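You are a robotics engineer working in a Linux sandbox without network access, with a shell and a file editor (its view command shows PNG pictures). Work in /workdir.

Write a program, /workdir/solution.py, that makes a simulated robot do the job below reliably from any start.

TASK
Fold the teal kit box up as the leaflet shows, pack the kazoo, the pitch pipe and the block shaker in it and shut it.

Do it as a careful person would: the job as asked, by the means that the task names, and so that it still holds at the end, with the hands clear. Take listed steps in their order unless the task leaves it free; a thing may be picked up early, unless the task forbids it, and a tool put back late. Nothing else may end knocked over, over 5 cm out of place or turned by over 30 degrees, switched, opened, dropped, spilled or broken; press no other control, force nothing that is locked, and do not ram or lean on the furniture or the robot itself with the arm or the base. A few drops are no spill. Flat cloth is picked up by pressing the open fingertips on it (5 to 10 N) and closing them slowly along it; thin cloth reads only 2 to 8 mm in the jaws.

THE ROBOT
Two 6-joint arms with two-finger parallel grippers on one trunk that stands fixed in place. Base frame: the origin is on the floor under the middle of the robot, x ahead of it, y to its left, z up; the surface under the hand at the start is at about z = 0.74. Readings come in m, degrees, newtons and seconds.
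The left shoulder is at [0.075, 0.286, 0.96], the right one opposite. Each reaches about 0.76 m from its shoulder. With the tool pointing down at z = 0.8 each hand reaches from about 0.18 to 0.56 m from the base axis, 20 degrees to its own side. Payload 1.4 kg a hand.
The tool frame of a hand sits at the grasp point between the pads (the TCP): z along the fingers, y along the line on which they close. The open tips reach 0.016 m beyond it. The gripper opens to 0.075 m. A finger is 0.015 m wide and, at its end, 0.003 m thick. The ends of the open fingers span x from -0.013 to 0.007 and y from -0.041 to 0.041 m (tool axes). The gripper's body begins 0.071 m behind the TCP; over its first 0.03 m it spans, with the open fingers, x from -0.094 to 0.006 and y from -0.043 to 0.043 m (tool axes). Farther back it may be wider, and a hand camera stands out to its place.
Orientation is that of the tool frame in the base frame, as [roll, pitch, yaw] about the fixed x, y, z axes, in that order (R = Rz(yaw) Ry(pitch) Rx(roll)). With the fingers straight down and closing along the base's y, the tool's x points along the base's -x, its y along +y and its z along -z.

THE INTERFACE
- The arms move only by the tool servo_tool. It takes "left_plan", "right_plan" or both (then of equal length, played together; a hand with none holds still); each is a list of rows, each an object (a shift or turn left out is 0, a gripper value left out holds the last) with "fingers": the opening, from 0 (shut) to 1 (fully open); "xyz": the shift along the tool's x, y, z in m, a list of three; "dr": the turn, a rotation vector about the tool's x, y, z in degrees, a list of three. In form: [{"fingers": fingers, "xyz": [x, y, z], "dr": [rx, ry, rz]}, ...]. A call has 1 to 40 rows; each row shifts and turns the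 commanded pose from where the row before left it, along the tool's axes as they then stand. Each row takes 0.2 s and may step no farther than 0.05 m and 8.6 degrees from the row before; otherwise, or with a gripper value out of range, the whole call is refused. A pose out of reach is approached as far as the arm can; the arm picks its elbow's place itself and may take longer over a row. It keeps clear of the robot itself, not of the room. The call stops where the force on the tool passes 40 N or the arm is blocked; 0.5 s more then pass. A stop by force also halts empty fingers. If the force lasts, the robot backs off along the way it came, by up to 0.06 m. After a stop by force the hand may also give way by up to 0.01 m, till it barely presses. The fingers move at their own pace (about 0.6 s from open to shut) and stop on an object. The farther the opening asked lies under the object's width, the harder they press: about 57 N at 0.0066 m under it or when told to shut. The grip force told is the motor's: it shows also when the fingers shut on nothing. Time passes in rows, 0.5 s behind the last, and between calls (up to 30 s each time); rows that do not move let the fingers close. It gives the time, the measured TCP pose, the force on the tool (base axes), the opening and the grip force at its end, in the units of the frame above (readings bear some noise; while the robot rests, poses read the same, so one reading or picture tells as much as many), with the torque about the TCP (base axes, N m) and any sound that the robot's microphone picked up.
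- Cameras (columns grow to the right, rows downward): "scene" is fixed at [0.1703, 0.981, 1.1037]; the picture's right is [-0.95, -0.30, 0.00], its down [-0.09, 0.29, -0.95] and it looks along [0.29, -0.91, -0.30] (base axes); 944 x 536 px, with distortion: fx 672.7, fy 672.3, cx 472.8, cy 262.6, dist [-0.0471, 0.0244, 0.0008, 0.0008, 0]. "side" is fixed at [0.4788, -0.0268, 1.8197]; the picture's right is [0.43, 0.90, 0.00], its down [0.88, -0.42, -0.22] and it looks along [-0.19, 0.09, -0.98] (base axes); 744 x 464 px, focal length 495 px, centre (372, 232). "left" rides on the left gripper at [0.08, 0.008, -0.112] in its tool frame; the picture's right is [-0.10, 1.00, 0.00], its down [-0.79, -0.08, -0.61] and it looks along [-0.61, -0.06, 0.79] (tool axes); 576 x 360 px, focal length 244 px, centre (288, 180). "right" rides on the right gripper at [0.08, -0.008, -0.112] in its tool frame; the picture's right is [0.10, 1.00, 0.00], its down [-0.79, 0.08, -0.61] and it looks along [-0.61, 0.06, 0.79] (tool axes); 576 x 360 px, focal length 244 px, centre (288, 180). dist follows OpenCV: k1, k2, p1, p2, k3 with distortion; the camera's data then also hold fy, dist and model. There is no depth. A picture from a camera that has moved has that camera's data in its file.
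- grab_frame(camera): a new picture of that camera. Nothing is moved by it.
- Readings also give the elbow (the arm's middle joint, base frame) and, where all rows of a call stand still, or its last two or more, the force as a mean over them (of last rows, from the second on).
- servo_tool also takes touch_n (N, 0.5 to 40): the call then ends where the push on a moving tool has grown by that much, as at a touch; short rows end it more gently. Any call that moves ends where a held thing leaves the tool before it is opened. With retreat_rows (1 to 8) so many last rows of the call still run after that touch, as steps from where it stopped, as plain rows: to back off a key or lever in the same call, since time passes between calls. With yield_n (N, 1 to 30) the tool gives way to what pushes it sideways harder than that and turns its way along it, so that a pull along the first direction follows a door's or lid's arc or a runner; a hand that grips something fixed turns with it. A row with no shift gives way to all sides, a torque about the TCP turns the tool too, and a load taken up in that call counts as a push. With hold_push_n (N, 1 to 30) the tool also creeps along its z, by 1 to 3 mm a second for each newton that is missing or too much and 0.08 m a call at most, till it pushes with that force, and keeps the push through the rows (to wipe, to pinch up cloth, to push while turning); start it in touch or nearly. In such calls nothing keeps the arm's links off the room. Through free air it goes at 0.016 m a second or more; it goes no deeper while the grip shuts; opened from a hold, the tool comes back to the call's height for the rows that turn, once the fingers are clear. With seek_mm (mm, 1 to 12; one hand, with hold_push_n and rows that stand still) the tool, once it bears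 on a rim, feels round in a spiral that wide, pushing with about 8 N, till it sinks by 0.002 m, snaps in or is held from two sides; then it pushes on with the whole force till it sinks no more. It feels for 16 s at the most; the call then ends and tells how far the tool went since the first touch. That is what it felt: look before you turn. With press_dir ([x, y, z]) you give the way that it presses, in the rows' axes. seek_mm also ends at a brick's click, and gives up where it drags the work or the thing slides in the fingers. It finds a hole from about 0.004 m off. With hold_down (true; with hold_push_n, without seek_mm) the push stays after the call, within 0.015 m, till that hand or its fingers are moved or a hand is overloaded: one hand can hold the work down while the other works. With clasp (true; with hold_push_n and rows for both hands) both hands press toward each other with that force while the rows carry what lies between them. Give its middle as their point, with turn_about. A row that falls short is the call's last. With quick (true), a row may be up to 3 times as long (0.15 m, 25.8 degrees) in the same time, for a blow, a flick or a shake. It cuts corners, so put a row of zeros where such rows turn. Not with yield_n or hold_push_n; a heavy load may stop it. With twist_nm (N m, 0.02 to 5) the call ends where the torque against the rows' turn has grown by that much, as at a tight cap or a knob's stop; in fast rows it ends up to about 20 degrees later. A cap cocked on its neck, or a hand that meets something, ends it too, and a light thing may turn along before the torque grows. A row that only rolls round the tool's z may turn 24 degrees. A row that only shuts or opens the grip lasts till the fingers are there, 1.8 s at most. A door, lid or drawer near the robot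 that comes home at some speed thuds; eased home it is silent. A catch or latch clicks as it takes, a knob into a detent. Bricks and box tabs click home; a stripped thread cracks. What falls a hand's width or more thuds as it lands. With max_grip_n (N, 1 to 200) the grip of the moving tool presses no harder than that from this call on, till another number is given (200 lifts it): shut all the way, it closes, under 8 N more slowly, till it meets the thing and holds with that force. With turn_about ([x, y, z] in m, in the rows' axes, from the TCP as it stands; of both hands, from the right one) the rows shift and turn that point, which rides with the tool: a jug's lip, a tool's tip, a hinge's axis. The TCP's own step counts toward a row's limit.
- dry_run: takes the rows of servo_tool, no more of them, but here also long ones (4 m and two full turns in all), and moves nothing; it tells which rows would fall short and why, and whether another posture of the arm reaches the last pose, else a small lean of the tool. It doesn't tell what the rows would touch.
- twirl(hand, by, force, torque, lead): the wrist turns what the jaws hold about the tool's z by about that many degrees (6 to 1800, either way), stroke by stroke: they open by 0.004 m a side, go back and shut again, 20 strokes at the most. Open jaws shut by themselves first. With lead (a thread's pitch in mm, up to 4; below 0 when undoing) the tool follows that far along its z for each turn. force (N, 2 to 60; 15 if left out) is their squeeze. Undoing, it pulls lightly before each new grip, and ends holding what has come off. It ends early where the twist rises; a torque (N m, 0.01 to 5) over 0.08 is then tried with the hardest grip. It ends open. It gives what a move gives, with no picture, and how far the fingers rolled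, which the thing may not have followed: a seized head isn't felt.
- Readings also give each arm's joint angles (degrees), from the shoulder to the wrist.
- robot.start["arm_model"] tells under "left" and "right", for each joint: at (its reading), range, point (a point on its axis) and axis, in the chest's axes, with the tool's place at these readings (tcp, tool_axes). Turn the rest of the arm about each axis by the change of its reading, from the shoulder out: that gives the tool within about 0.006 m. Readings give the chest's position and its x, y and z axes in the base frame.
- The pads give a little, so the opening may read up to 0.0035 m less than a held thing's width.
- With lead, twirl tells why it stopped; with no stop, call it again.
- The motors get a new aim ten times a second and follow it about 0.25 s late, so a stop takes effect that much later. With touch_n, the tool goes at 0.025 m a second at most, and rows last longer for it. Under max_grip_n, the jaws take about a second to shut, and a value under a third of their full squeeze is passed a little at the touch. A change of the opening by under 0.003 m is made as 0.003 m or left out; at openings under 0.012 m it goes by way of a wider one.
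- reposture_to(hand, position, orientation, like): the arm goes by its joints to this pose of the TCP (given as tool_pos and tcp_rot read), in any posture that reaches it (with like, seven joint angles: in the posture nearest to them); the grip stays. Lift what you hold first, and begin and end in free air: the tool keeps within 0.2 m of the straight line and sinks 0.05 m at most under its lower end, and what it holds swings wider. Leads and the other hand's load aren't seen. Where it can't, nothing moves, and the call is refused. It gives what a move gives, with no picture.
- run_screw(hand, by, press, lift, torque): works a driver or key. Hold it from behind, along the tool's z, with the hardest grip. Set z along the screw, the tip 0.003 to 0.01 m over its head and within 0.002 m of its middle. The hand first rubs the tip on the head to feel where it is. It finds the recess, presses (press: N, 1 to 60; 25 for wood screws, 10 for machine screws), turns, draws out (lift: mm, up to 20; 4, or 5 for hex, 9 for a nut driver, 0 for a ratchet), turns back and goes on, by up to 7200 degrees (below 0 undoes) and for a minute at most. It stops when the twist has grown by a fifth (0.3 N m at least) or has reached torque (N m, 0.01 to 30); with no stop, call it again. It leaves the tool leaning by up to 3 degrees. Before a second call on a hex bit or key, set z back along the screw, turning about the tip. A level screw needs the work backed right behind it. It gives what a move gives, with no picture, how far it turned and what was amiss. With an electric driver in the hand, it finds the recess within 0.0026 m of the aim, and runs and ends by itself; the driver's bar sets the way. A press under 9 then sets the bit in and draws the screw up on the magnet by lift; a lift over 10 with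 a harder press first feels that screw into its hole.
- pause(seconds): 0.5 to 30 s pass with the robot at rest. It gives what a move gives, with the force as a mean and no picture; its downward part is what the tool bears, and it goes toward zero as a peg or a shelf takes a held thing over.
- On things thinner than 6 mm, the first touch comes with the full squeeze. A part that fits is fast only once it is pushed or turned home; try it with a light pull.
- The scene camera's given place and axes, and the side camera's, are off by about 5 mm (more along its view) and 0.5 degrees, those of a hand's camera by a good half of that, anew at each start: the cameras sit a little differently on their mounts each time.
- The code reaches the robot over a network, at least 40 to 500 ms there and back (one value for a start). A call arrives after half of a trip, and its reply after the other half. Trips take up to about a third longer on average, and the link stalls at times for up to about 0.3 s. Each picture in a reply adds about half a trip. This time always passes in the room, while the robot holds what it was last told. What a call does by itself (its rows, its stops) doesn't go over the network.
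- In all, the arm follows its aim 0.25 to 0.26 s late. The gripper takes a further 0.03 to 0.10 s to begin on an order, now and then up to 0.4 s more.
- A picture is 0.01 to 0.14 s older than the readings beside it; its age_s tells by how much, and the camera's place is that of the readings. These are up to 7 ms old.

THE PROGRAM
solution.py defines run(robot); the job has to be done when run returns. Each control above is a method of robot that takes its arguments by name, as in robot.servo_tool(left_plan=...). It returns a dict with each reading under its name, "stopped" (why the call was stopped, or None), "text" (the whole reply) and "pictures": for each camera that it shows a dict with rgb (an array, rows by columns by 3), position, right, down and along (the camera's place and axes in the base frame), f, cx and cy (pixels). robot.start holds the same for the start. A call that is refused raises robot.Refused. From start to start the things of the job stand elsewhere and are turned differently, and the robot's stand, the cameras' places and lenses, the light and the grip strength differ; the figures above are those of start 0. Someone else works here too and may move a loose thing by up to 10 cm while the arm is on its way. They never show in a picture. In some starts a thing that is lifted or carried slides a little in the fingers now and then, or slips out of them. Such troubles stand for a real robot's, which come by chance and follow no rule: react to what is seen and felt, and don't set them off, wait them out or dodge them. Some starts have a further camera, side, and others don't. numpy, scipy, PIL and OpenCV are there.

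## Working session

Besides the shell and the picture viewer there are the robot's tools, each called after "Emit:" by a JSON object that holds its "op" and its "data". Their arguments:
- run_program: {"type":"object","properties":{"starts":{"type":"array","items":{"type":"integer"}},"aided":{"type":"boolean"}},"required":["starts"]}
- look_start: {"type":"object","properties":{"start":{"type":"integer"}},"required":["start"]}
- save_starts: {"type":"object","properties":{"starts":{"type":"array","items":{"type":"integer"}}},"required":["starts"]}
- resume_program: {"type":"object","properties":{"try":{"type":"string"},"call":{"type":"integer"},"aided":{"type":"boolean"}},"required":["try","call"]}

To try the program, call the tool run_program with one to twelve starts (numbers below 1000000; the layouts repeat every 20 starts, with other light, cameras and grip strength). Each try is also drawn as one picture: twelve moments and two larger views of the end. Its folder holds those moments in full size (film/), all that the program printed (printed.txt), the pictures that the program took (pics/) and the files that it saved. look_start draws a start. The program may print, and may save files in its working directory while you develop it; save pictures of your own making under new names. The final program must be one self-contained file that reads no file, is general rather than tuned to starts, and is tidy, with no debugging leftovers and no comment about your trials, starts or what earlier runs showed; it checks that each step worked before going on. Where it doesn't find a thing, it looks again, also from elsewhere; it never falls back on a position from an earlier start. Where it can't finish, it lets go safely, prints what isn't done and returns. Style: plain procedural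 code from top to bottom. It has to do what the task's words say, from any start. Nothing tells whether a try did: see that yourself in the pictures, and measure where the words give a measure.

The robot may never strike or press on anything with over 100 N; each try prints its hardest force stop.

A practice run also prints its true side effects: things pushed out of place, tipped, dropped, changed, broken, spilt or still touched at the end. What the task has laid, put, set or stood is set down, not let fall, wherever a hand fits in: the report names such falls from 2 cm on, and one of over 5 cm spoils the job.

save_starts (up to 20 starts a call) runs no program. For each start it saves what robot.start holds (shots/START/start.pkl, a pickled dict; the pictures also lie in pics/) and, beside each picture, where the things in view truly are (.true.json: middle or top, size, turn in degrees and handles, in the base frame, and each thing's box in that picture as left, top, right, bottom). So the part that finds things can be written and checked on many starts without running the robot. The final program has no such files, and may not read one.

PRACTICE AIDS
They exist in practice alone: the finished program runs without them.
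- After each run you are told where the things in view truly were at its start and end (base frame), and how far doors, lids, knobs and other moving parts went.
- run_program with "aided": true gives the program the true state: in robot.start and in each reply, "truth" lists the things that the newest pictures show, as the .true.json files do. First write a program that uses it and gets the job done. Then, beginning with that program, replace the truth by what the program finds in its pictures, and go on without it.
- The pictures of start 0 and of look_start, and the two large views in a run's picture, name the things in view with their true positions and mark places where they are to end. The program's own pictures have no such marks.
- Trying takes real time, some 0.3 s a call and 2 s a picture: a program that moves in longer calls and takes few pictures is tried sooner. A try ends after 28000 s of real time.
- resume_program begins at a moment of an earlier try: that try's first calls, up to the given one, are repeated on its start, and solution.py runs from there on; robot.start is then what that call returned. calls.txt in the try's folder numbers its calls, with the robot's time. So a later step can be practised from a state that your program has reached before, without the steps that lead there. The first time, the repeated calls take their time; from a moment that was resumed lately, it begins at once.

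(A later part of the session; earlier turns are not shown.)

Emit:
{"op": "run_program", "data": {"starts": [60,61,63,64,66,67,69,71,73,74,77,79], "aided": true}}

```text
start 60: the program ran to its end; ended at 1699 s after 645 calls; force stops 0; side effects: none; picture: runs/104_start60/film.png
truly, at the start (base frame, m): teal kit box middle [0.45, 0.16, 0.741], turned -3.0 degrees; kazoo middle [0.48, -0.272, 0.753], turned -97.0 degrees; teal kit box inside top [0.45, 0.161, 0.743], turned -3.0 degrees; pitch pipe middle [0.27, -0.079, 0.749], turned 146.0 degrees; block shaker middle [0.498, -0.082, 0.755], turned 129.0 degrees; teal kit box left front ear middle [0.341, 0.053, 0.741], turned to -0.0 degrees (shut 90.0, open 0.0); teal kit box left side middle [0.346, 0.164, 0.741], turned to 0.0 degrees (shut 90.0, open 0.0); teal kit box front wall middle [0.445, 0.051, 0.741], turned to -0.0 degrees (shut 90.0, open 0.0); teal kit box wall top middle [0.444, 0.025, 0.741], turned to -0.0 degrees (shut 90.0, open 0.0); teal kit box inner wall middle [0.442, -0.001, 0.741], turned to 0.0 degrees (shut 90.0, open 0.0); teal kit box left back ear middle [0.351, 0.273, 0.741], turned to 0.0 degrees (shut 90.0, open 0.0); teal kit box back wall middle [0.455, 0.269, 0.741], turned to -0.0 degrees (shut 90.0, open 0.0); teal kit box right front ear middle [0.549, 0.043, 0.741], turned to -0.0 degrees (shut 90.0, open 0.0); teal kit box right side middle [0.554, 0.155, 0.741], turned to 0.0 degrees (shut 90.0, open 0.0); teal kit box left lid wing middle [0.365, 0.38, 0.741], turned to 0.0 degrees (shut 90.0, open 0.0); teal kit box right back ear middle [0.558, 0.264, 0.741], turned to 0.0 degrees (shut 90.0, open 0.0)
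truly, at the end (base frame, m): teal kit box middle [0.374, 0.047, 0.741], turned -3.0 degrees; kazoo middle [0.337, 0.059, 0.756], turned -93.0 degrees; teal kit box inside top [0.374, 0.049, 0.743], turned -3.0 degrees; pitch pipe middle [0.399, 0.003, 0.752], turned -175.0 degrees; block shaker middle [0.399, 0.083, 0.758], turned -93.0 degrees; blue patch lead middle [0.315, -0.457, 0.743]; yellow patch lead middle [0.395, -0.457, 0.743]; blue patch plug middle [0.335, -0.562, 0.747], turned 12.0 degrees; blue patch plug middle [0.295, -0.562, 0.747], turned 111.0 degrees; yellow patch plug middle [0.375, -0.562, 0.747], turned 171.0 degrees; red patch lead middle [0.475, -0.457, 0.743]; yellow patch plug middle [0.415, -0.562, 0.747], turned 14.0 degrees; red patch plug middle [0.455, -0.562, 0.747], turned 128.0 degrees; red patch plug middle [0.495, -0.562, 0.747], turned 130.0 degrees; yellow patch lead middle [0.555, -0.457, 0.743]; yellow patch plug middle [0.535, -0.562, 0.747], turned 171.0 degrees
truly, parts that move: teal kit box left front ear turns from 90 (shut) to 0 (open) degrees: -0 at the start, -0 to 139.5 on the way, 89.6 at the end; teal kit box left side turns from 90 (shut) to 0 (open) degrees: 0 at the start, 0 to 132.6 on the way, 89.1 at the end; teal kit box front wall turns from 90 (shut) to 0 (open) degrees: -0 at the start, -0.1 to 91.1 on the way, 89.4 at the end; teal kit box wall top turns from 90 (shut) to 0 (open) degrees: -0 at the start, -1.5 to 81.6 on the way, 81.3 at the end; teal kit box inner wall turns from 90 (shut) to 0 (open) degrees: 0 at the start, 0 to 141.4 on the way, 97.7 at the end; teal kit box left back ear turns from 90 (shut) to 0 (open) degrees: 0 at the start, 0 to 144.9 on the way, 89.4 at the end; teal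 kit box back wall turns from 90 (shut) to 0 (open) degrees: -0 at the start, -0.1 to 90.6 on the way, 87.2 at the end; teal kit box right front ear turns from 90 (shut) to 0 (open) degrees: -0 at the start, -0 to 144.5 on the way, 89.6 at the end

start 61: the program ran to its end; ended at 1605 s after 646 calls; force stops 0; side effects: none; picture: runs/104_start61/film.png
truly, at the start (base frame, m): teal kit box middle [0.292, -0.078, 0.741], turned 6.0 degrees; kazoo middle [0.223, -0.314, 0.753], turned -73.0 degrees; teal kit box inside top [0.291, -0.076, 0.743], turned 6.0 degrees; pitch pipe middle [0.32, -0.317, 0.749], turned 89.0 degrees; block shaker middle [0.429, -0.406, 0.755], turned 8.0 degrees; teal kit box back wall middle [0.28, 0.031, 0.741], turned to -0.0 degrees (shut 90.0, open 0.0); teal kit box left back ear middle [0.177, 0.02, 0.741], turned to 0.0 degrees (shut 90.0, open 0.0); teal kit box left side middle [0.188, -0.088, 0.741], turned to 0.0 degrees (shut 90.0, open 0.0); teal kit box right back ear middle [0.384, 0.041, 0.741], turned to 0.0 degrees (shut 90.0, open 0.0); teal kit box right side middle [0.395, -0.067, 0.741], turned to 0.0 degrees (shut 90.0, open 0.0); teal kit box lid middle [0.269, 0.135, 0.741], turned to 0.0 degrees (shut 90.0, open 0.0); teal kit box inner wall middle [0.308, -0.237, 0.741], turned to 0.0 degrees (shut 90.0, open 0.0); teal kit box left lid wing middle [0.175, 0.128, 0.741], turned to 0.0 degrees (shut 90.0, open 0.0); teal kit box right lid wing middle [0.363, 0.147, 0.741], turned to 0.0 degrees (shut 90.0, open 0.0); teal kit box wall top middle [0.306, -0.212, 0.741], turned to -0.0 degrees (shut 90.0, open 0.0); teal kit box front wall middle [0.303, -0.186, 0.741], turned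 to -0.0 degrees (shut 90.0, open 0.0)
truly, at the end (base frame, m): teal kit box middle [0.37, 0.046, 0.741], turned -3.0 degrees; kazoo middle [0.223, -0.314, 0.753], turned -73.0 degrees; teal kit box inside top [0.371, 0.048, 0.743], turned -3.0 degrees; pitch pipe middle [0.32, -0.317, 0.749], turned 89.0 degrees; block shaker middle [0.429, -0.406, 0.755], turned 8.0 degrees; teal kit box lid flap middle [0.382, 0.296, 0.888], turned to 53.5 degrees (shut 90.0, open 0.0); teal kit box left lid wing middle [0.302, 0.228, 0.835], turned to 90.9 degrees (shut 90.0, open 0.0); teal kit box lid middle [0.379, 0.232, 0.82], turned to -0.1 degrees (shut 90.0, open 0.0); teal kit box right lid wing middle [0.454, 0.221, 0.835], turned to 94.4 degrees (shut 90.0, open 0.0); yellow patch lead middle [0.295, -0.607, 0.743]; red patch lead middle [0.375, -0.607, 0.743]; blue patch lead middle [0.215, -0.607, 0.743]; yellow patch lead middle [0.455, -0.607, 0.743]; teal kit box back wall middle [0.375, 0.151, 0.756], turned to 38.2 degrees (shut 90.0, open 0.0); teal kit box left back ear middle [0.318, 0.133, 0.764], turned to 86.9 degrees (shut 90.0, open 0.0); yellow patch plug middle [0.315, -0.712, 0.747], turned 14.0 degrees
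truly, parts that move: teal kit box back wall turns from 90 (shut) to 0 (open) degrees: -0 at the start, -0.1 to 82.5 on the way, 38.2 at the end; teal kit box left back ear turns from 90 (shut) to 0 (open) degrees: 0 at the start, -0.2 to 145.6 on the way, 86.9 at the end; teal kit box left side turns from 90 (shut) to 0 (open) degrees: 0 at the start, 0 to 134.2 on the way, 88.7 at the end; teal kit box right back ear turns from 90 (shut) to 0 (open) degrees: 0 at the start, 0 to 147 on the way, 87.9 at the end; teal kit box right side turns from 90 (shut) to 0 (open) degrees: 0 at the start, 0 to 132.7 on the way, 89.9 at the end; teal kit box lid turns from 90 (shut) to 0 (open) degrees: 0 at the start, -0.1 to 10.3 on the way, -0.1 at the end; teal kit box inner wall turns from 90 (shut) to 0 (open) degrees: 0 at the start, 0 to 129.3 on the way, 99.1 at the end; teal kit box left lid wing turns from 90 (shut) to 0 (open) degrees: 0 at the start, 0 to 153.2 on the way, 90.9 at the end

start 63: the program ran to its end; ended at 1871 s after 723 calls; force stops 0; side effects: none; picture: runs/104_start63/film.png
truly, at the start (base frame, m): teal kit box middle [0.302, 0.08, 0.741], turned 4.0 degrees; kazoo middle [0.207, -0.195, 0.753], turned -138.0 degrees; teal kit box inside top [0.302, 0.082, 0.743], turned 4.0 degrees; pitch pipe middle [0.566, -0.137, 0.749], turned -70.0 degrees; block shaker middle [0.337, -0.183, 0.755], turned -142.0 degrees; teal kit box right side middle [0.406, 0.088, 0.741], turned to 0.0 degrees (shut 90.0, open 0.0); teal kit box front wall middle [0.311, -0.029, 0.741], turned to -0.0 degrees (shut 90.0, open 0.0); teal kit box back wall middle [0.294, 0.189, 0.741], turned to -0.0 degrees (shut 90.0, open 0.0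); teal kit box left side middle [0.199, 0.072, 0.741], turned to 0.0 degrees (shut 90.0, open 0.0); teal kit box wall top middle [0.313, -0.055, 0.741], turned to -0.0 degrees (shut 90.0, open 0.0); teal kit box inner wall middle [0.315, -0.08, 0.741], turned to 0.0 degrees (shut 90.0, open 0.0); teal kit box right front ear middle [0.415, -0.023, 0.741], turned to -0.0 degrees (shut 90.0, open 0.0); teal kit box right back ear middle [0.398, 0.196, 0.741], turned to 0.0 degrees (shut 90.0, open 0.0); teal kit box left front ear middle [0.207, -0.039, 0.741], turned to -0.0 degrees (shut 90.0, open 0.0); teal kit box left back ear middle [0.191, 0.181, 0.741], turned to 0.0 degrees (shut 90.0, open 0.0); leaflet middle [0.579, 0.168, 0.873], turned -92.0 degrees
truly, at the end (base frame, m): teal kit box middle [0.371, 0.049, 0.741], turned -4.0 degrees; kazoo middle [0.332, 0.06, 0.756], turned -95.0 degrees; teal kit box inside top [0.371, 0.05, 0.743], turned -4.0 degrees; pitch pipe middle [0.394, 0.003, 0.752], turned -2.0 degrees; block shaker middle [0.395, 0.08, 0.758], turned -95.0 degrees; yellow patch lead middle [0.295, -0.507, 0.743]; red patch lead middle [0.375, -0.507, 0.743]; blue patch lead middle [0.215, -0.507, 0.743]; yellow patch lead middle [0.455, -0.507, 0.743]; yellow patch plug middle [0.315, -0.612, 0.747], turned 14.0 degrees; red patch plug middle [0.355, -0.612, 0.747], turned 128.0 degrees; yellow patch plug middle [0.275, -0.612, 0.747], turned 171.0 degrees; red patch plug middle [0.395, -0.612, 0.747], turned 130.0 degrees; blue patch plug middle [0.235, -0.612, 0.747], turned 12.0 degrees; yellow patch plug middle [0.435, -0.612, 0.747], turned 171.0 degrees; yellow patch plug middle [0.475, -0.612, 0.747], turned 14.0 degrees
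truly, parts that move: teal kit box right side turns from 90 (shut) to 0 (open) degrees: 0 at the start, 0 to 134 on the way, 89.9 at the end; teal kit box front wall turns from 90 (shut) to 0 (open) degrees: -0 at the start, -0.1 to 90.6 on the way, 89.4 at the end; teal kit box back wall turns from 90 (shut) to 0 (open) degrees: -0 at the start, -0.1 to 90.6 on the way, 87.1 at the end; teal kit box left side turns from 90 (shut) to 0 (open) degrees: 0 at the start, 0 to 134 on the way, 89.1 at the end; teal kit box wall top turns from 90 (shut) to 0 (open) degrees: -0 at the start, -1.7 to 81 on the way, 80.4 at the end; teal kit box inner wall turns from 90 (shut) to 0 (open) degrees: 0 at the start, 0 to 123.5 on the way, 98.5 at the end; teal kit box right front ear turns from 90 (shut) to 0 (open) degrees: -0 at the start, -0 to 146.1 on the way, 89.6 at the end; teal kit box right back ear turns from 90 (shut) to 0 (open) degrees: 0 at the start, 0 to 145.7 on the way, 89.4 at the end

start 64: the program ran to its end; ended at 1752 s after 652 calls; force stops 0; side effects: none; picture: runs/104_start64/film.png
truly, at the start (base frame, m): teal kit box middle [0.391, 0.055, 0.741], turned 30.0 degrees; kazoo middle [0.284, -0.3, 0.753], turned 66.0 degrees; teal kit box inside top [0.39, 0.056, 0.743], turned 30.0 degrees; pitch pipe middle [0.558, -0.14, 0.749], turned 61.0 degrees; block shaker middle [0.508, -0.235, 0.755], turned 60.0 degrees; teal kit box left back ear middle [0.246, 0.096, 0.741], turned to 0.0 degrees (shut 90.0, open 0.0); teal kit box left side middle [0.301, 0.002, 0.741], turned to 0.0 degrees (shut 90.0, open 0.0); teal kit box back wall middle [0.335, 0.149, 0.741], turned to -0.0 degrees (shut 90.0, open 0.0);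 teal kit box left lid wing middle [0.2, 0.194, 0.741], turned to 0.0 degrees (shut 90.0, open 0.0); teal kit box left front ear middle [0.358, -0.094, 0.741], turned to -0.0 degrees (shut 90.0, open 0.0); teal kit box lid middle [0.283, 0.239, 0.741], turned to 0.0 degrees (shut 90.0, open 0.0); teal kit box front wall middle [0.446, -0.039, 0.741], turned to -0.0 degrees (shut 90.0, open 0.0); teal kit box right back ear middle [0.425, 0.201, 0.741], turned to 0.0 degrees (shut 90.0, open 0.0); teal kit box right side middle [0.48, 0.108, 0.741], turned to 0.0 degrees (shut 90.0, open 0.0); yellow patch lead middle [0.395, -0.507, 0.743]; teal kit box wall top middle [0.459, -0.062, 0.741], turned to -0.0 degrees (shut 90.0, open 0.0)
truly, at the end (base frame, m): teal kit box middle [0.375, 0.053, 0.741], turned -1.0 degrees; kazoo middle [0.336, 0.061, 0.756], turned -92.0 degrees; pitch pipe middle [0.398, 0.011, 0.752], turned 133.0 degrees; block shaker middle [0.399, 0.083, 0.758], turned 89.0 degrees; blue patch lead middle [0.315, -0.507, 0.743]; yellow patch lead middle [0.395, -0.507, 0.743]; red patch lead middle [0.475, -0.507, 0.743]; blue patch plug middle [0.335, -0.612, 0.747], turned 12.0 degrees; blue patch plug middle [0.295, -0.612, 0.747], turned 111.0 degrees; yellow patch plug middle [0.375, -0.612, 0.747], turned 171.0 degrees; yellow patch plug middle [0.415, -0.612, 0.747], turned 14.0 degrees; red patch plug middle [0.455, -0.612, 0.747], turned 128.0 degrees; yellow patch lead middle [0.555, -0.507, 0.743]; red patch plug middle [0.495, -0.612, 0.747], turned 130.0 degrees; teal kit box left back ear middle [0.32, 0.137, 0.764], turned to 89.3 degrees (shut 90.0, open 0.0); teal kit box back wall middle [0.377, 0.14, 0.764], turned to 87.1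 degrees (shut 90.0, open 0.0)
truly, parts that move: teal kit box left back ear turns from 90 (shut) to 0 (open) degrees: 0 at the start, -1 to 142.8 on the way, 89.3 at the end; teal kit box left side turns from 90 (shut) to 0 (open) degrees: 0 at the start, 0 to 134.7 on the way, 89.1 at the end; teal kit box back wall turns from 90 (shut) to 0 (open) degrees: -0 at the start, -0.1 to 90.6 on the way, 87.1 at the end; teal kit box left lid wing turns from 90 (shut) to 0 (open) degrees: 0 at the start, 0 to 157.6 on the way, 93.6 at the end; teal kit box left front ear turns from 90 (shut) to 0 (open) degrees: -0 at the start, -1 to 139.7 on the way, 89.6 at the end; teal kit box lid turns from 90 (shut) to 0 (open) degrees: 0 at the start, 0 to 92.4 on the way, 92.4 at the end; teal kit box front wall turns from 90 (shut) to 0 (open) degrees: -0 at the start, -0.1 to 90.9 on the way, 89.4 at the end; teal kit box right back ear turns from 90 (shut) to 0 (open) degrees: 0 at the start, 0 to 149.9 on the way, 89.4 at the end

start 66: the program ran to its end; ended at 1915 s after 681 calls; force stops 0; side effects: none; picture: runs/104_start66/film.png
truly, at the start (base frame, m): teal kit box middle [0.482, 0.163, 0.741], turned 24.0 degrees; kazoo middle [0.415, -0.081, 0.753], turned -4.0 degrees; teal kit box inside top [0.482, 0.164, 0.743], turned 24.0 degrees; pitch pipe middle [0.545, -0.192, 0.749], turned -105.0 degrees; block shaker middle [0.706, -0.077, 0.755], turned 180.0 degrees; teal kit box left side middle [0.387, 0.12, 0.741], turned to 0.0 degrees (shut 90.0, open 0.0); teal kit box left back ear middle [0.343, 0.219, 0.741], turned to 0.0 degrees (shut 90.0, open 0.0); teal kit box left front ear middle [0.433, 0.018, 0.741], turned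 to -0.0 degrees (shut 90.0, open 0.0); teal kit box back wall middle [0.437, 0.262, 0.741], turned to -0.0 degrees (shut 90.0, open 0.0); teal kit box left lid wing middle [0.307, 0.321, 0.741], turned to 0.0 degrees (shut 90.0, open 0.0); teal kit box front wall middle [0.527, 0.063, 0.741], turned to -0.0 degrees (shut 90.0, open 0.0); teal kit box wall top middle [0.538, 0.04, 0.741], turned to -0.0 degrees (shut 90.0, open 0.0); teal kit box inner wall middle [0.548, 0.016, 0.741], turned to 0.0 degrees (shut 90.0, open 0.0); teal kit box lid middle [0.394, 0.357, 0.741], turned to 0.0 degrees (shut 90.0, open 0.0); teal kit box right side middle [0.577, 0.206, 0.741], turned to 0.0 degrees (shut 90.0, open 0.0); teal kit box right back ear middle [0.532, 0.305, 0.741], turned to 0.0 degrees (shut 90.0, open 0.0)
truly, at the end (base frame, m): teal kit box middle [0.376, 0.047, 0.741], turned -4.0 degrees; kazoo middle [0.338, 0.045, 0.756], turned 85.0 degrees; teal kit box inside top [0.376, 0.049, 0.743], turned -4.0 degrees; pitch pipe middle [0.398, 0.008, 0.752], turned -31.0 degrees; block shaker middle [0.402, 0.075, 0.758], turned -94.0 degrees; blue patch lead middle [0.416, -0.457, 0.743]; blue patch plug middle [0.395, -0.562, 0.747], turned 111.0 degrees; blue patch plug middle [0.435, -0.562, 0.747], turned 12.0 degrees; yellow patch lead middle [0.495, -0.456, 0.743]; yellow patch plug middle [0.475, -0.562, 0.747], turned 171.0 degrees; yellow patch plug middle [0.515, -0.562, 0.747], turned 14.0 degrees; red patch lead middle [0.575, -0.457, 0.743]; teal kit box left back ear middle [0.325, 0.134, 0.764], turned to 89.3 degrees (shut 90.0, open 0.0); red patch plug middle [0.555, -0.562, 0.747], turned 128.0 degrees; teal kit box back wall middle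 [0.381, 0.135, 0.764], turned to 87.1 degrees (shut 90.0, open 0.0); teal kit box right back ear middle [0.437, 0.127, 0.764], turned to 89.3 degrees (shut 90.0, open 0.0)
truly, parts that move: teal kit box left side turns from 90 (shut) to 0 (open) degrees: 0 at the start, 0 to 134.2 on the way, 89.1 at the end; teal kit box left back ear turns from 90 (shut) to 0 (open) degrees: 0 at the start, -0.1 to 148.5 on the way, 89.3 at the end; teal kit box left front ear turns from 90 (shut) to 0 (open) degrees: -0 at the start, -0.1 to 140.1 on the way, 89.6 at the end; teal kit box back wall turns from 90 (shut) to 0 (open) degrees: -0 at the start, -0.1 to 90.6 on the way, 87.1 at the end; teal kit box left lid wing turns from 90 (shut) to 0 (open) degrees: 0 at the start, 0 to 154.5 on the way, 91.8 at the end; teal kit box front wall turns from 90 (shut) to 0 (open) degrees: -0 at the start, -0.1 to 90.7 on the way, 89.4 at the end; teal kit box wall top turns from 90 (shut) to 0 (open) degrees: -0 at the start, -1.7 to 80.1 on the way, 80 at the end; teal kit box inner wall turns from 90 (shut) to 0 (open) degrees: 0 at the start, 0 to 126.8 on the way, 98.9 at the end

start 67: the program ran to its end; ended at 1854 s after 718 calls; force stops 0; side effects: none; picture: runs/104_start67/film.png
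truly, at the start (base frame, m): teal kit box middle [0.311, 0.119, 0.741], turned -3.0 degrees; kazoo middle [0.35, -0.164, 0.753], turned -100.0 degrees; teal kit box inside top [0.311, 0.12, 0.743], turned -3.0 degrees; pitch pipe middle [0.553, -0.202, 0.749], turned 152.0 degrees; block shaker middle [0.551, -0.072, 0.755], turned -151.0 degrees; teal kit box front wall middle [0.306, 0.01, 0.741], turned to -0.0 degrees (shut 90.0, open 0.0); teal kit box right side middle [0.415, 0.114, 0.741], turned to 0.0 degrees (shut 90.0, open 0.0); teal kit box wall top middle [0.304, -0.016, 0.741], turned to -0.0 degrees (shut 90.0, open 0.0); teal kit box left side middle [0.207, 0.124, 0.741], turned to 0.0 degrees (shut 90.0, open 0.0); teal kit box right front ear middle [0.41, 0.002, 0.741], turned to -0.0 degrees (shut 90.0, open 0.0); teal kit box back wall middle [0.316, 0.228, 0.741], turned to -0.0 degrees (shut 90.0, open 0.0); teal kit box inner wall middle [0.303, -0.042, 0.741], turned to 0.0 degrees (shut 90.0, open 0.0); teal kit box left front ear middle [0.202, 0.012, 0.741], turned to -0.0 degrees (shut 90.0, open 0.0); teal kit box right back ear middle [0.42, 0.222, 0.741], turned to 0.0 degrees (shut 90.0, open 0.0); teal kit box left back ear middle [0.212, 0.232, 0.741], turned to 0.0 degrees (shut 90.0, open 0.0); teal kit box lid middle [0.321, 0.332, 0.741], turned to 0.0 degrees (shut 90.0, open 0.0)
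truly, at the end (base frame, m): teal kit box middle [0.375, 0.045, 0.741], turned -3.0 degrees; kazoo middle [0.338, 0.054, 0.756], turned -91.0 degrees; teal kit box inside top [0.375, 0.046, 0.743], turned -3.0 degrees; pitch pipe middle [0.4, -0.001, 0.752], turned -133.0 degrees; block shaker middle [0.4, 0.067, 0.758], turned -93.0 degrees; yellow patch lead middle [0.345, -0.457, 0.743]; blue patch lead middle [0.265, -0.457, 0.743]; red patch lead middle [0.425, -0.457, 0.743]; yellow patch plug middle [0.325, -0.562, 0.747], turned 171.0 degrees; blue patch plug middle [0.285, -0.562, 0.747], turned 12.0 degrees; yellow patch plug middle [0.365, -0.562, 0.747], turned 14.0 degrees; blue patch plug middle [0.245, -0.562, 0.747], turned 111.0 degrees; red patch plug middle [0.405, -0.562, 0.747], turned 128.0 degrees; red patch plug middle [0.445, -0.562, 0.747], turned 130.0 degrees; yellow patch lead middle [0.505, -0.457, 0.743]; yellow patch plug middle [0.485, -0.562, 0.747], turned 171.0 degrees
truly, parts that move: teal kit box front wall turns from 90 (shut) to 0 (open) degrees: -0 at the start, -0.1 to 91 on the way, 89.4 at the end; teal kit box right side turns from 90 (shut) to 0 (open) degrees: 0 at the start, 0 to 132.9 on the way, 89.1 at the end; teal kit box wall top turns from 90 (shut) to 0 (open) degrees: -0 at the start, -1.7 to 80.3 on the way, 80 at the end; teal kit box left side turns from 90 (shut) to 0 (open) degrees: 0 at the start, 0 to 129.4 on the way, 89.1 at the end; teal kit box right front ear turns from 90 (shut) to 0 (open) degrees: -0 at the start, -0 to 147.5 on the way, 89.6 at the end; teal kit box back wall turns from 90 (shut) to 0 (open) degrees: -0 at the start, -0.1 to 90.6 on the way, 87.1 at the end; teal kit box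 inner wall turns from 90 (shut) to 0 (open) degrees: 0 at the start, 0 to 123.5 on the way, 98.9 at the end; teal kit box left front ear turns from 90 (shut) to 0 (open) degrees: -0 at the start, -0 to 141.8 on the way, 89.6 at the end

start 69: the program ran to its end; ended at 2027 s after 703 calls; force stops 0; side effects: none; picture: runs/104_start69/film.png
truly, at the start (base frame, m): teal kit box middle [0.392, -0.092, 0.741], turned -8.0 degrees; kazoo middle [0.24, -0.278, 0.753], turned 141.0 degrees; teal kit box inside top [0.393, -0.09, 0.743], turned -8.0 degrees; pitch pipe middle [0.529, -0.314, 0.749], turned 5.0 degrees; block shaker middle [0.327, -0.362, 0.755], turned -92.0 degrees; teal kit box left back ear middle [0.304, 0.03, 0.741], turned to 0.0 degrees (shut 90.0, open 0.0); teal kit box left side middle [0.289, -0.078, 0.741], turned to 0.0 degrees (shut 90.0, open 0.0); teal kit box left front ear middle [0.274, -0.189, 0.741], turned to -0.0 degrees (shut 90.0, open 0.0); teal kit box inner wall middle [0.371, -0.251, 0.741], turned to 0.0 degrees (shut 90.0, open 0.0); teal kit box back wall middle [0.407, 0.017, 0.741], turned to -0.0 degrees (shut 90.0, open 0.0); teal kit box wall top middle [0.374, -0.226, 0.741], turned to -0.0 degrees (shut 90.0, open 0.0); teal kit box left lid wing middle [0.328, 0.135, 0.741], turned to 0.0 degrees (shut 90.0, open 0.0); teal kit box front wall middle [0.378, -0.2, 0.741], turned to -0.0 degrees (shut 90.0, open 0.0); teal kit box lid middle [0.421, 0.12, 0.741], turned to 0.0 degrees (shut 90.0, open 0.0); teal kit box right back ear middle [0.51, 0.002, 0.741], turned to 0.0 degrees (shut 90.0, open 0.0); teal kit box right front ear middle [0.481, -0.216, 0.741], turned to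 -0.0 degrees (shut 90.0, open 0.0)
truly, at the end (base frame, m): teal kit box middle [0.373, 0.049, 0.741], turned -3.0 degrees; kazoo middle [0.334, 0.059, 0.756], turned -93.0 degrees; teal kit box inside top [0.374, 0.051, 0.743], turned -3.0 degrees; pitch pipe middle [0.398, 0.009, 0.752], turned 95.0 degrees; block shaker middle [0.397, 0.078, 0.758], turned 87.0 degrees; yellow patch lead middle [0.345, -0.557, 0.743]; blue patch lead middle [0.266, -0.557, 0.743]; red patch lead middle [0.425, -0.557, 0.743]; yellow patch lead middle [0.505, -0.556, 0.743]; yellow patch plug middle [0.325, -0.662, 0.747], turned 171.0 degrees; blue patch plug middle [0.285, -0.662, 0.747], turned 12.0 degrees; yellow patch plug middle [0.365, -0.662, 0.747], turned 14.0 degrees; blue patch plug middle [0.245, -0.662, 0.747], turned 111.0 degrees; red patch plug middle [0.405, -0.662, 0.747], turned 128.0 degrees; teal kit box left back ear middle [0.322, 0.136, 0.764], turned to 89.3 degrees (shut 90.0, open 0.0); red patch plug middle [0.445, -0.662, 0.747], turned 130.0 degrees
truly, parts that move: teal kit box left back ear turns from 90 (shut) to 0 (open) degrees: 0 at the start, 0 to 141.6 on the way, 89.3 at the end; teal kit box left side turns from 90 (shut) to 0 (open) degrees: 0 at the start, 0 to 133.5 on the way, 89.1 at the end; teal kit box left front ear turns from 90 (shut) to 0 (open) degrees: -0 at the start, -0 to 140.1 on the way, 89.6 at the end; teal kit box inner wall turns from 90 (shut) to 0 (open) degrees: 0 at the start, 0 to 122.3 on the way, 97.6 at the end; teal kit box back wall turns from 90 (shut) to 0 (open) degrees: -0 at the start, -0.1 to 90.6 on the way, 87.1 at the end; teal kit box wall top turns from 90 (shut) to 0 (open) degrees: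 -0 at the start, -1.9 to 82.2 on the way, 81.4 at the end; teal kit box left lid wing turns from 90 (shut) to 0 (open) degrees: 0 at the start, 0 to 156.6 on the way, 93 at the end; teal kit box front wall turns from 90 (shut) to 0 (open) degrees: -0 at the start, -0.1 to 90.9 on the way, 89.4 at the end

start 71: the program ran to its end; ended at 2362 s after 871 calls; force stops 0; side effects: none; picture: runs/104_start71/film.png
truly, at the start (base frame, m): teal kit box middle [0.321, 0.02, 0.741], turned -15.0 degrees; kazoo middle [0.266, -0.29, 0.753], turned -101.0 degrees; teal kit box inside top [0.322, 0.021, 0.743], turned -15.0 degrees; pitch pipe middle [0.479, -0.306, 0.749], turned 161.0 degrees; block shaker middle [0.452, -0.212, 0.755], turned -53.0 degrees; teal kit box left side middle [0.22, 0.046, 0.741], turned to 0.0 degrees (shut 90.0, open 0.0); teal kit box front wall middle [0.294, -0.086, 0.741], turned to -0.0 degrees (shut 90.0, open 0.0); teal kit box left front ear middle [0.193, -0.062, 0.741], turned to -0.0 degrees (shut 90.0, open 0.0); teal kit box wall top middle [0.287, -0.111, 0.741], turned to -0.0 degrees (shut 90.0, open 0.0); teal kit box inner wall middle [0.281, -0.136, 0.741], turned to 0.0 degrees (shut 90.0, open 0.0); teal kit box right side middle [0.422, -0.006, 0.741], turned to 0.0 degrees (shut 90.0, open 0.0); teal kit box back wall middle [0.349, 0.126, 0.741], turned to -0.0 degrees (shut 90.0, open 0.0); teal kit box right front ear middle [0.394, -0.115, 0.741], turned to -0.0 degrees (shut 90.0, open 0.0); teal kit box left back ear middle [0.248, 0.151, 0.741], turned to 0.0 degrees (shut 90.0, open 0.0); teal kit box right back ear middle [0.449, 0.099, 0.741], turned to 0.0 degrees (shut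 90.0, open 0.0); teal kit box lid middle [0.375, 0.226, 0.741], turned to 0.0 degrees (shut 90.0, open 0.0)
truly, at the end (base frame, m): teal kit box middle [0.376, 0.124, 0.741], turned -2.0 degrees; kazoo middle [0.335, 0.114, 0.756], turned 88.0 degrees; block shaker middle [0.401, 0.152, 0.758], turned 87.0 degrees; yellow patch lead middle [0.345, -0.557, 0.743]; blue patch lead middle [0.266, -0.557, 0.743]; red patch lead middle [0.425, -0.557, 0.743]; teal kit box left back ear middle [0.323, 0.21, 0.764], turned to 89.3 degrees (shut 90.0, open 0.0); teal kit box back wall middle [0.379, 0.212, 0.764], turned to 87.1 degrees (shut 90.0, open 0.0); yellow patch lead middle [0.505, -0.556, 0.743]; yellow patch plug middle [0.325, -0.662, 0.747], turned 171.0 degrees; blue patch plug middle [0.285, -0.662, 0.747], turned 12.0 degrees; yellow patch plug middle [0.365, -0.662, 0.747], turned 14.0 degrees; blue patch plug middle [0.245, -0.662, 0.747], turned 111.0 degrees; red patch plug middle [0.405, -0.662, 0.747], turned 128.0 degrees; teal kit box lid middle [0.376, 0.131, 0.787], turned to 92.4 degrees (shut 90.0, open 0.0); teal kit box left lid wing middle [0.299, 0.132, 0.77], turned to 90.8 degrees (shut 90.0, open 0.0)
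truly, parts that move: teal kit box left side turns from 90 (shut) to 0 (open) degrees: 0 at the start, 0 to 134.1 on the way, 89.1 at the end; teal kit box front wall turns from 90 (shut) to 0 (open) degrees: -0 at the start, -0.1 to 90.8 on the way, 89.4 at the end; teal kit box left front ear turns from 90 (shut) to 0 (open) degrees: -0 at the start, -0.1 to 139.1 on the way, 89.6 at the end; teal kit box wall top turns from 90 (shut) to 0 (open) degrees: -0 at the start, -1.8 to 80.9 on the way, 80.6 at the end; teal kit box inner wall turns from 90 (shut) to 0 (open) degrees: 0 at the start, 0 to 124.1 on the way, 98.3 at the end; teal kit box right side turns from 90 (shut) to 0 (open) degrees: 0 at the start, 0 to 126 on the way, 89.3 at the end; teal kit box back wall turns from 90 (shut) to 0 (open) degrees: -0 at the start, -0.1 to 90.6 on the way, 87.1 at the end; teal kit box right front ear turns from 90 (shut) to 0 (open) degrees: -0 at the start, -0 to 140.2 on the way, 89.6 at the end

start 73: the program ran to its end; ended at 1738 s after 623 calls; force stops 0; side effects: none; picture: runs/104_start73/film.png
truly, at the start (base frame, m): teal kit box middle [0.365, 0.103, 0.741], turned -3.0 degrees; kazoo middle [0.323, -0.196, 0.753], turned 91.0 degrees; teal kit box inside top [0.365, 0.104, 0.743], turned -3.0 degrees; pitch pipe middle [0.555, -0.205, 0.749], turned 166.0 degrees; block shaker middle [0.412, -0.341, 0.755], turned -123.0 degrees; teal kit box left front ear middle [0.255, -0.003, 0.741], turned to -0.0 degrees (shut 90.0, open 0.0); teal kit box left side middle [0.261, 0.108, 0.741], turned to 0.0 degrees (shut 90.0, open 0.0); teal kit box front wall middle [0.359, -0.007, 0.741], turned to -0.0 degrees (shut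 90.0, open 0.0); teal kit box wall top middle [0.357, -0.032, 0.741], turned to -0.0 degrees (shut 90.0, open 0.0); teal kit box inner wall middle [0.356, -0.058, 0.741], turned to 0.0 degrees (shut 90.0, open 0.0); teal kit box left back ear middle [0.267, 0.217, 0.741], turned to 0.0 degrees (shut 90.0, open 0.0); teal kit box back wall middle [0.371, 0.212, 0.741], turned to -0.0 degrees (shut 90.0, open 0.0); teal kit box right front ear middle [0.462, -0.015, 0.741], turned to -0.0 degrees (shut 90.0, open 0.0); teal kit box right side middle [0.469, 0.097, 0.741], turned to 0.0 degrees (shut 90.0, open 0.0); teal kit box right back ear middle [0.475, 0.205, 0.741], turned to 0.0 degrees (shut 90.0, open 0.0); teal kit box left lid wing middle [0.283, 0.324, 0.741], turned to 0.0 degrees (shut 90.0, open 0.0)
truly, at the end (base frame, m): teal kit box middle [0.375, 0.046, 0.741], turned -3.0 degrees; kazoo middle [0.335, 0.045, 0.756], turned 86.0 degrees; teal kit box inside top [0.375, 0.048, 0.743], turned -3.0 degrees; pitch pipe middle [0.398, 0.005, 0.752], turned -118.0 degrees; block shaker middle [0.401, 0.079, 0.758], turned -94.0 degrees; yellow patch lead middle [0.345, -0.557, 0.743]; blue patch lead middle [0.265, -0.557, 0.743]; red patch lead middle [0.425, -0.557, 0.743]; yellow patch lead middle [0.505, -0.557, 0.743]; yellow patch plug middle [0.325, -0.662, 0.747], turned 171.0 degrees; blue patch plug middle [0.285, -0.662, 0.747], turned 12.0 degrees; yellow patch plug middle [0.365, -0.662, 0.747], turned 14.0 degrees; blue patch plug middle [0.245, -0.662, 0.747], turned 111.0 degrees; red patch plug middle [0.405, -0.662, 0.747], turned 128.0 degrees; teal kit box left back ear middle [0.324, 0.133, 0.764], turned to 89.5 degrees (shut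 90.0, open 0.0); red patch plug middle [0.445, -0.662, 0.747], turned 130.0 degrees
truly, parts that move: teal kit box left front ear turns from 90 (shut) to 0 (open) degrees: -0 at the start, -0.5 to 138.4 on the way, 89.6 at the end; teal kit box left side turns from 90 (shut) to 0 (open) degrees: 0 at the start, 0 to 134.4 on the way, 89.1 at the end; teal kit box front wall turns from 90 (shut) to 0 (open) degrees: -0 at the start, -0.1 to 90.6 on the way, 89.5 at the end; teal kit box wall top turns from 90 (shut) to 0 (open) degrees: -0 at the start, -1.7 to 80 on the way, 79.5 at the end; teal kit box inner wall turns from 90 (shut) to 0 (open) degrees: 0 at the start, 0 to 124.6 on the way, 99.4 at the end; teal kit box left back ear turns from 90 (shut) to 0 (open) degrees: 0 at the start, -0.5 to 153.3 on the way, 89.5 at the end; teal kit box back wall turns from 90 (shut) to 0 (open) degrees: -0 at the start, -0.1 to 90.6 on the way, 87.1 at the end; teal kit box right front ear turns from 90 (shut) to 0 (open) degrees: -0 at the start, -0 to 146 on the way, 89.6 at the end

start 74: the program ran to its end; ended at 1867 s after 672 calls; force stops 0; side effects: none; picture: runs/104_start74/film.png
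truly, at the start (base frame, m): teal kit box middle [0.4, 0.243, 0.741], turned 4.0 degrees; kazoo middle [0.466, -0.213, 0.753], turned 8.0 degrees; teal kit box inside top [0.4, 0.245, 0.743], turned 4.0 degrees; pitch pipe middle [0.467, -0.03, 0.749], turned -28.0 degrees; block shaker middle [0.332, -0.147, 0.755], turned -2.0 degrees; teal kit box left side middle [0.296, 0.236, 0.741], turned to 0.0 degrees (shut 90.0, open 0.0); teal kit box left front ear middle [0.304, 0.124, 0.741], turned to -0.0 degrees (shut 90.0, open 0.0); teal kit box front wall middle [0.408, 0.134, 0.741], turned to -0.0 degrees (shut 90.0, open 0.0); teal kit box left back ear middle [0.289, 0.344, 0.741], turned to 0.0 degrees (shut 90.0, open 0.0); teal kit box wall top middle [0.41, 0.108, 0.741], turned to -0.0 degrees (shut 90.0, open 0.0); teal kit box back wall middle [0.392, 0.352, 0.741], turned to -0.0 degrees (shut 90.0, open 0.0); teal kit box inner wall middle [0.412, 0.083, 0.741], turned to 0.0 degrees (shut 90.0, open 0.0); teal kit box right side middle [0.504, 0.251, 0.741], turned to 0.0 degrees (shut 90.0, open 0.0); teal kit box right front ear middle [0.512, 0.139, 0.741], turned to -0.0 degrees (shut 90.0, open 0.0); teal kit box right back ear middle [0.496, 0.359, 0.741], turned to 0.0 degrees (shut 90.0, open 0.0); teal kit box left lid wing middle [0.29, 0.452, 0.741], turned to 0.0 degrees (shut 90.0, open 0.0)
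truly, at the end (base frame, m): teal kit box middle [0.374, 0.047, 0.741], turned -3.0 degrees; kazoo middle [0.335, 0.051, 0.756], turned 89.0 degrees; pitch pipe middle [0.398, 0.004, 0.752], turned 18.0 degrees; block shaker middle [0.398, 0.081, 0.758], turned 86.0 degrees; blue patch lead middle [0.365, -0.407, 0.743]; blue patch plug middle [0.345, -0.512, 0.747], turned 111.0 degrees; blue patch plug middle [0.385, -0.512, 0.747], turned 12.0 degrees; yellow patch lead middle [0.445, -0.407, 0.743]; yellow patch plug middle [0.425, -0.512, 0.747], turned 171.0 degrees; yellow patch plug middle [0.465, -0.512, 0.747], turned 14.0 degrees; red patch plug middle [0.505, -0.512, 0.747], turned 128.0 degrees; red patch lead middle [0.525, -0.407, 0.743]; red patch plug middle [0.545, -0.512, 0.747], turned 130.0 degrees; teal kit box left back ear middle [0.323, 0.134, 0.764], turned to 89.5 degrees (shut 90.0, open 0.0); teal kit box back wall middle [0.379, 0.135, 0.764], turned to 87.1 degrees (shut 90.0, open 0.0); yellow patch plug middle [0.585, -0.512, 0.747], turned 171.0 degrees
truly, parts that move: teal kit box left side turns from 90 (shut) to 0 (open) degrees: 0 at the start, 0 to 131.5 on the way, 89.1 at the end; teal kit box left front ear turns from 90 (shut) to 0 (open) degrees: -0 at the start, -7.1 to 155.1 on the way, 89.6 at the end; teal kit box front wall turns from 90 (shut) to 0 (open) degrees: -0 at the start, -0.1 to 90.7 on the way, 89.5 at the end; teal kit box left back ear turns from 90 (shut) to 0 (open) degrees: 0 at the start, 0 to 153.7 on the way, 89.5 at the end; teal kit box wall top turns from 90 (shut) to 0 (open) degrees: -0 at the start, -1.9 to 81.6 on the way, 79.6 at the end; teal kit box back wall turns from 90 (shut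) to 0 (open) degrees: -0 at the start, -0.1 to 90.6 on the way, 87.1 at the end; teal kit box inner wall turns from 90 (shut) to 0 (open) degrees: 0 at the start, 0 to 123.2 on the way, 99.3 at the end; teal kit box right side turns from 90 (shut) to 0 (open) degrees: 0 at the start, 0 to 125 on the way, 89.7 at the end

start 77: the program ran to its end; ended at 1942 s after 738 calls; force stops 0; side effects: none; picture: runs/104_start77/film.png
truly, at the start (base frame, m): teal kit box middle [0.33, 0.119, 0.741], turned -16.0 degrees; kazoo middle [0.412, -0.3, 0.753], turned 136.0 degrees; teal kit box inside top [0.33, 0.12, 0.743], turned -16.0 degrees; pitch pipe middle [0.351, -0.132, 0.749], turned -118.0 degrees; block shaker middle [0.535, -0.151, 0.755], turned -61.0 degrees; teal kit box front wall middle [0.299, 0.014, 0.741], turned to -0.0 degrees (shut 90.0, open 0.0); teal kit box left front ear middle [0.199, 0.04, 0.741], turned to -0.0 degrees (shut 90.0, open 0.0); teal kit box left side middle [0.23, 0.148, 0.741], turned to 0.0 degrees (shut 90.0, open 0.0); teal kit box wall top middle [0.292, -0.011, 0.741], turned to -0.0 degrees (shut 90.0, open 0.0); teal kit box inner wall middle [0.285, -0.035, 0.741], turned to 0.0 degrees (shut 90.0, open 0.0); teal kit box right front ear middle [0.399, -0.017, 0.741], turned to -0.0 degrees (shut 90.0, open 0.0); teal kit box right side middle [0.43, 0.09, 0.741], turned to 0.0 degrees (shut 90.0, open 0.0); teal kit box back wall middle [0.36, 0.224, 0.741], turned to -0.0 degrees (shut 90.0, open 0.0); teal kit box left back ear middle [0.26, 0.252, 0.741], turned to 0.0 degrees (shut 90.0, open 0.0); teal kit box right back ear middle [0.46, 0.194, 0.741], turned to 0.0 degrees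 (shut 90.0, open 0.0); teal kit box lid middle [0.389, 0.324, 0.741], turned to 0.0 degrees (shut 90.0, open 0.0)
truly, at the end (base frame, m): teal kit box middle [0.374, 0.065, 0.741], turned -4.0 degrees; teal kit box inside top [0.374, 0.067, 0.743], turned -4.0 degrees; pitch pipe middle [0.4, 0.018, 0.752], turned -64.0 degrees; block shaker middle [0.401, 0.101, 0.758], turned 86.0 degrees; yellow patch lead middle [0.345, -0.507, 0.743]; blue patch lead middle [0.265, -0.507, 0.743]; red patch lead middle [0.425, -0.507, 0.743]; yellow patch plug middle [0.325, -0.612, 0.747], turned 171.0 degrees; blue patch plug middle [0.285, -0.612, 0.747], turned 12.0 degrees; yellow patch plug middle [0.365, -0.612, 0.747], turned 14.0 degrees; blue patch plug middle [0.245, -0.612, 0.747], turned 111.0 degrees; red patch plug middle [0.405, -0.612, 0.747], turned 128.0 degrees; yellow patch lead middle [0.505, -0.507, 0.743]; red patch plug middle [0.445, -0.612, 0.747], turned 130.0 degrees; teal kit box left back ear middle [0.324, 0.152, 0.764], turned to 89.3 degrees (shut 90.0, open 0.0); yellow patch plug middle [0.485, -0.612, 0.747], turned 171.0 degrees
truly, parts that move: teal kit box front wall turns from 90 (shut) to 0 (open) degrees: -0 at the start, -0.1 to 90.6 on the way, 89.4 at the end; teal kit box left front ear turns from 90 (shut) to 0 (open) degrees: -0 at the start, -0 to 139.3 on the way, 89.6 at the end; teal kit box left side turns from 90 (shut) to 0 (open) degrees: 0 at the start, 0 to 132 on the way, 89.1 at the end; teal kit box wall top turns from 90 (shut) to 0 (open) degrees: -0 at the start, -1.5 to 81.7 on the way, 81.3 at the end; teal kit box inner wall turns from 90 (shut) to 0 (open) degrees: 0 at the start, 0 to 135.7 on the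 way, 97.7 at the end; teal kit box right front ear turns from 90 (shut) to 0 (open) degrees: -0 at the start, -0 to 141.5 on the way, 89.6 at the end; teal kit box right side turns from 90 (shut) to 0 (open) degrees: 0 at the start, 0 to 124.1 on the way, 89.1 at the end; teal kit box back wall turns from 90 (shut) to 0 (open) degrees: -0 at the start, -0.1 to 90.6 on the way, 87.1 at the end

start 79: the program ran to its end; ended at 1721 s after 643 calls; force stops 0; side effects: none; picture: runs/104_start79/film.png
truly, at the start (base frame, m): teal kit box middle [0.486, 0.101, 0.741], turned -1.0 degrees; kazoo middle [0.383, -0.263, 0.753], turned 102.0 degrees; teal kit box inside top [0.486, 0.103, 0.743], turned -1.0 degrees; pitch pipe middle [0.653, -0.277, 0.749], turned 177.0 degrees; block shaker middle [0.598, -0.159, 0.755], turned 72.0 degrees; teal kit box left side middle [0.382, 0.104, 0.741], turned to 0.0 degrees (shut 90.0, open 0.0); teal kit box left front ear middle [0.379, -0.008, 0.741], turned to -0.0 degrees (shut 90.0, open 0.0); teal kit box left back ear middle [0.384, 0.212, 0.741], turned to 0.0 degrees (shut 90.0, open 0.0); teal kit box front wall middle [0.483, -0.008, 0.741], turned to -0.0 degrees (shut 90.0, open 0.0); teal kit box wall top middle [0.483, -0.034, 0.741], turned to -0.0 degrees (shut 90.0, open 0.0); teal kit box inner wall middle [0.482, -0.06, 0.741], turned to 0.0 degrees (shut 90.0, open 0.0); teal kit box back wall middle [0.488, 0.21, 0.741], turned to -0.0 degrees (shut 90.0, open 0.0); teal kit box left lid wing middle [0.397, 0.319, 0.741], turned to 0.0 degrees (shut 90.0, open 0.0); teal kit box right side middle [0.59, 0.099, 0.741], turned to 0.0 degrees (shut 90.0, open 0.0); teal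 kit box right front ear middle [0.587, -0.013, 0.741], turned to -0.0 degrees (shut 90.0, open 0.0); teal kit box lid middle [0.491, 0.314, 0.741], turned to 0.0 degrees (shut 90.0, open 0.0)
truly, at the end (base frame, m): teal kit box middle [0.373, 0.046, 0.741], turned -2.0 degrees; kazoo middle [0.334, 0.05, 0.756], turned -91.0 degrees; pitch pipe middle [0.398, 0.015, 0.752], turned -97.0 degrees; block shaker middle [0.401, 0.082, 0.758], turned 88.0 degrees; blue patch lead middle [0.415, -0.557, 0.743]; yellow patch lead middle [0.495, -0.557, 0.743]; blue patch plug middle [0.395, -0.662, 0.747], turned 111.0 degrees; blue patch plug middle [0.435, -0.662, 0.747], turned 12.0 degrees; teal kit box left back ear middle [0.319, 0.132, 0.764], turned to 89.3 degrees (shut 90.0, open 0.0); teal kit box back wall middle [0.376, 0.134, 0.764], turned to 87.1 degrees (shut 90.0, open 0.0); yellow patch plug middle [0.475, -0.662, 0.747], turned 171.0 degrees; red patch lead middle [0.575, -0.557, 0.743]; teal kit box right back ear middle [0.432, 0.127, 0.764], turned to 89.3 degrees (shut 90.0, open 0.0); yellow patch plug middle [0.515, -0.662, 0.747], turned 14.0 degrees; red patch plug middle [0.555, -0.662, 0.747], turned 128.0 degrees; teal kit box lid middle [0.373, 0.053, 0.787], turned to 92.3 degrees (shut 90.0, open 0.0)
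truly, parts that move: teal kit box left side turns from 90 (shut) to 0 (open) degrees: 0 at the start, -10.4 to 134.2 on the way, 89.1 at the end; teal kit box left front ear turns from 90 (shut) to 0 (open) degrees: -0 at the start, -0.1 to 137.5 on the way, 89.6 at the end; teal kit box left back ear turns from 90 (shut) to 0 (open) degrees: 0 at the start, -0.1 to 146.4 on the way, 89.3 at the end; teal kit box front wall turns from 90 (shut) to 0 (open) degrees: -0 at the start, -0.1 to 90.6 on the way, 89.4 at the end; teal kit box wall top turns from 90 (shut) to 0 (open) degrees: -0 at the start, -1.5 to 80.5 on the way, 80.3 at the end; teal kit box inner wall turns from 90 (shut) to 0 (open) degrees: 0 at the start, 0 to 139.6 on the way, 98.7 at the end; teal kit box back wall turns from 90 (shut) to 0 (open) degrees: -0 at the start, -0.3 to 90.6 on the way, 87.1 at the end; teal kit box left lid wing turns from 90 (shut) to 0 (open) degrees: 0 at the start, 0 to 154.1 on the way, 91.5 at the end
```

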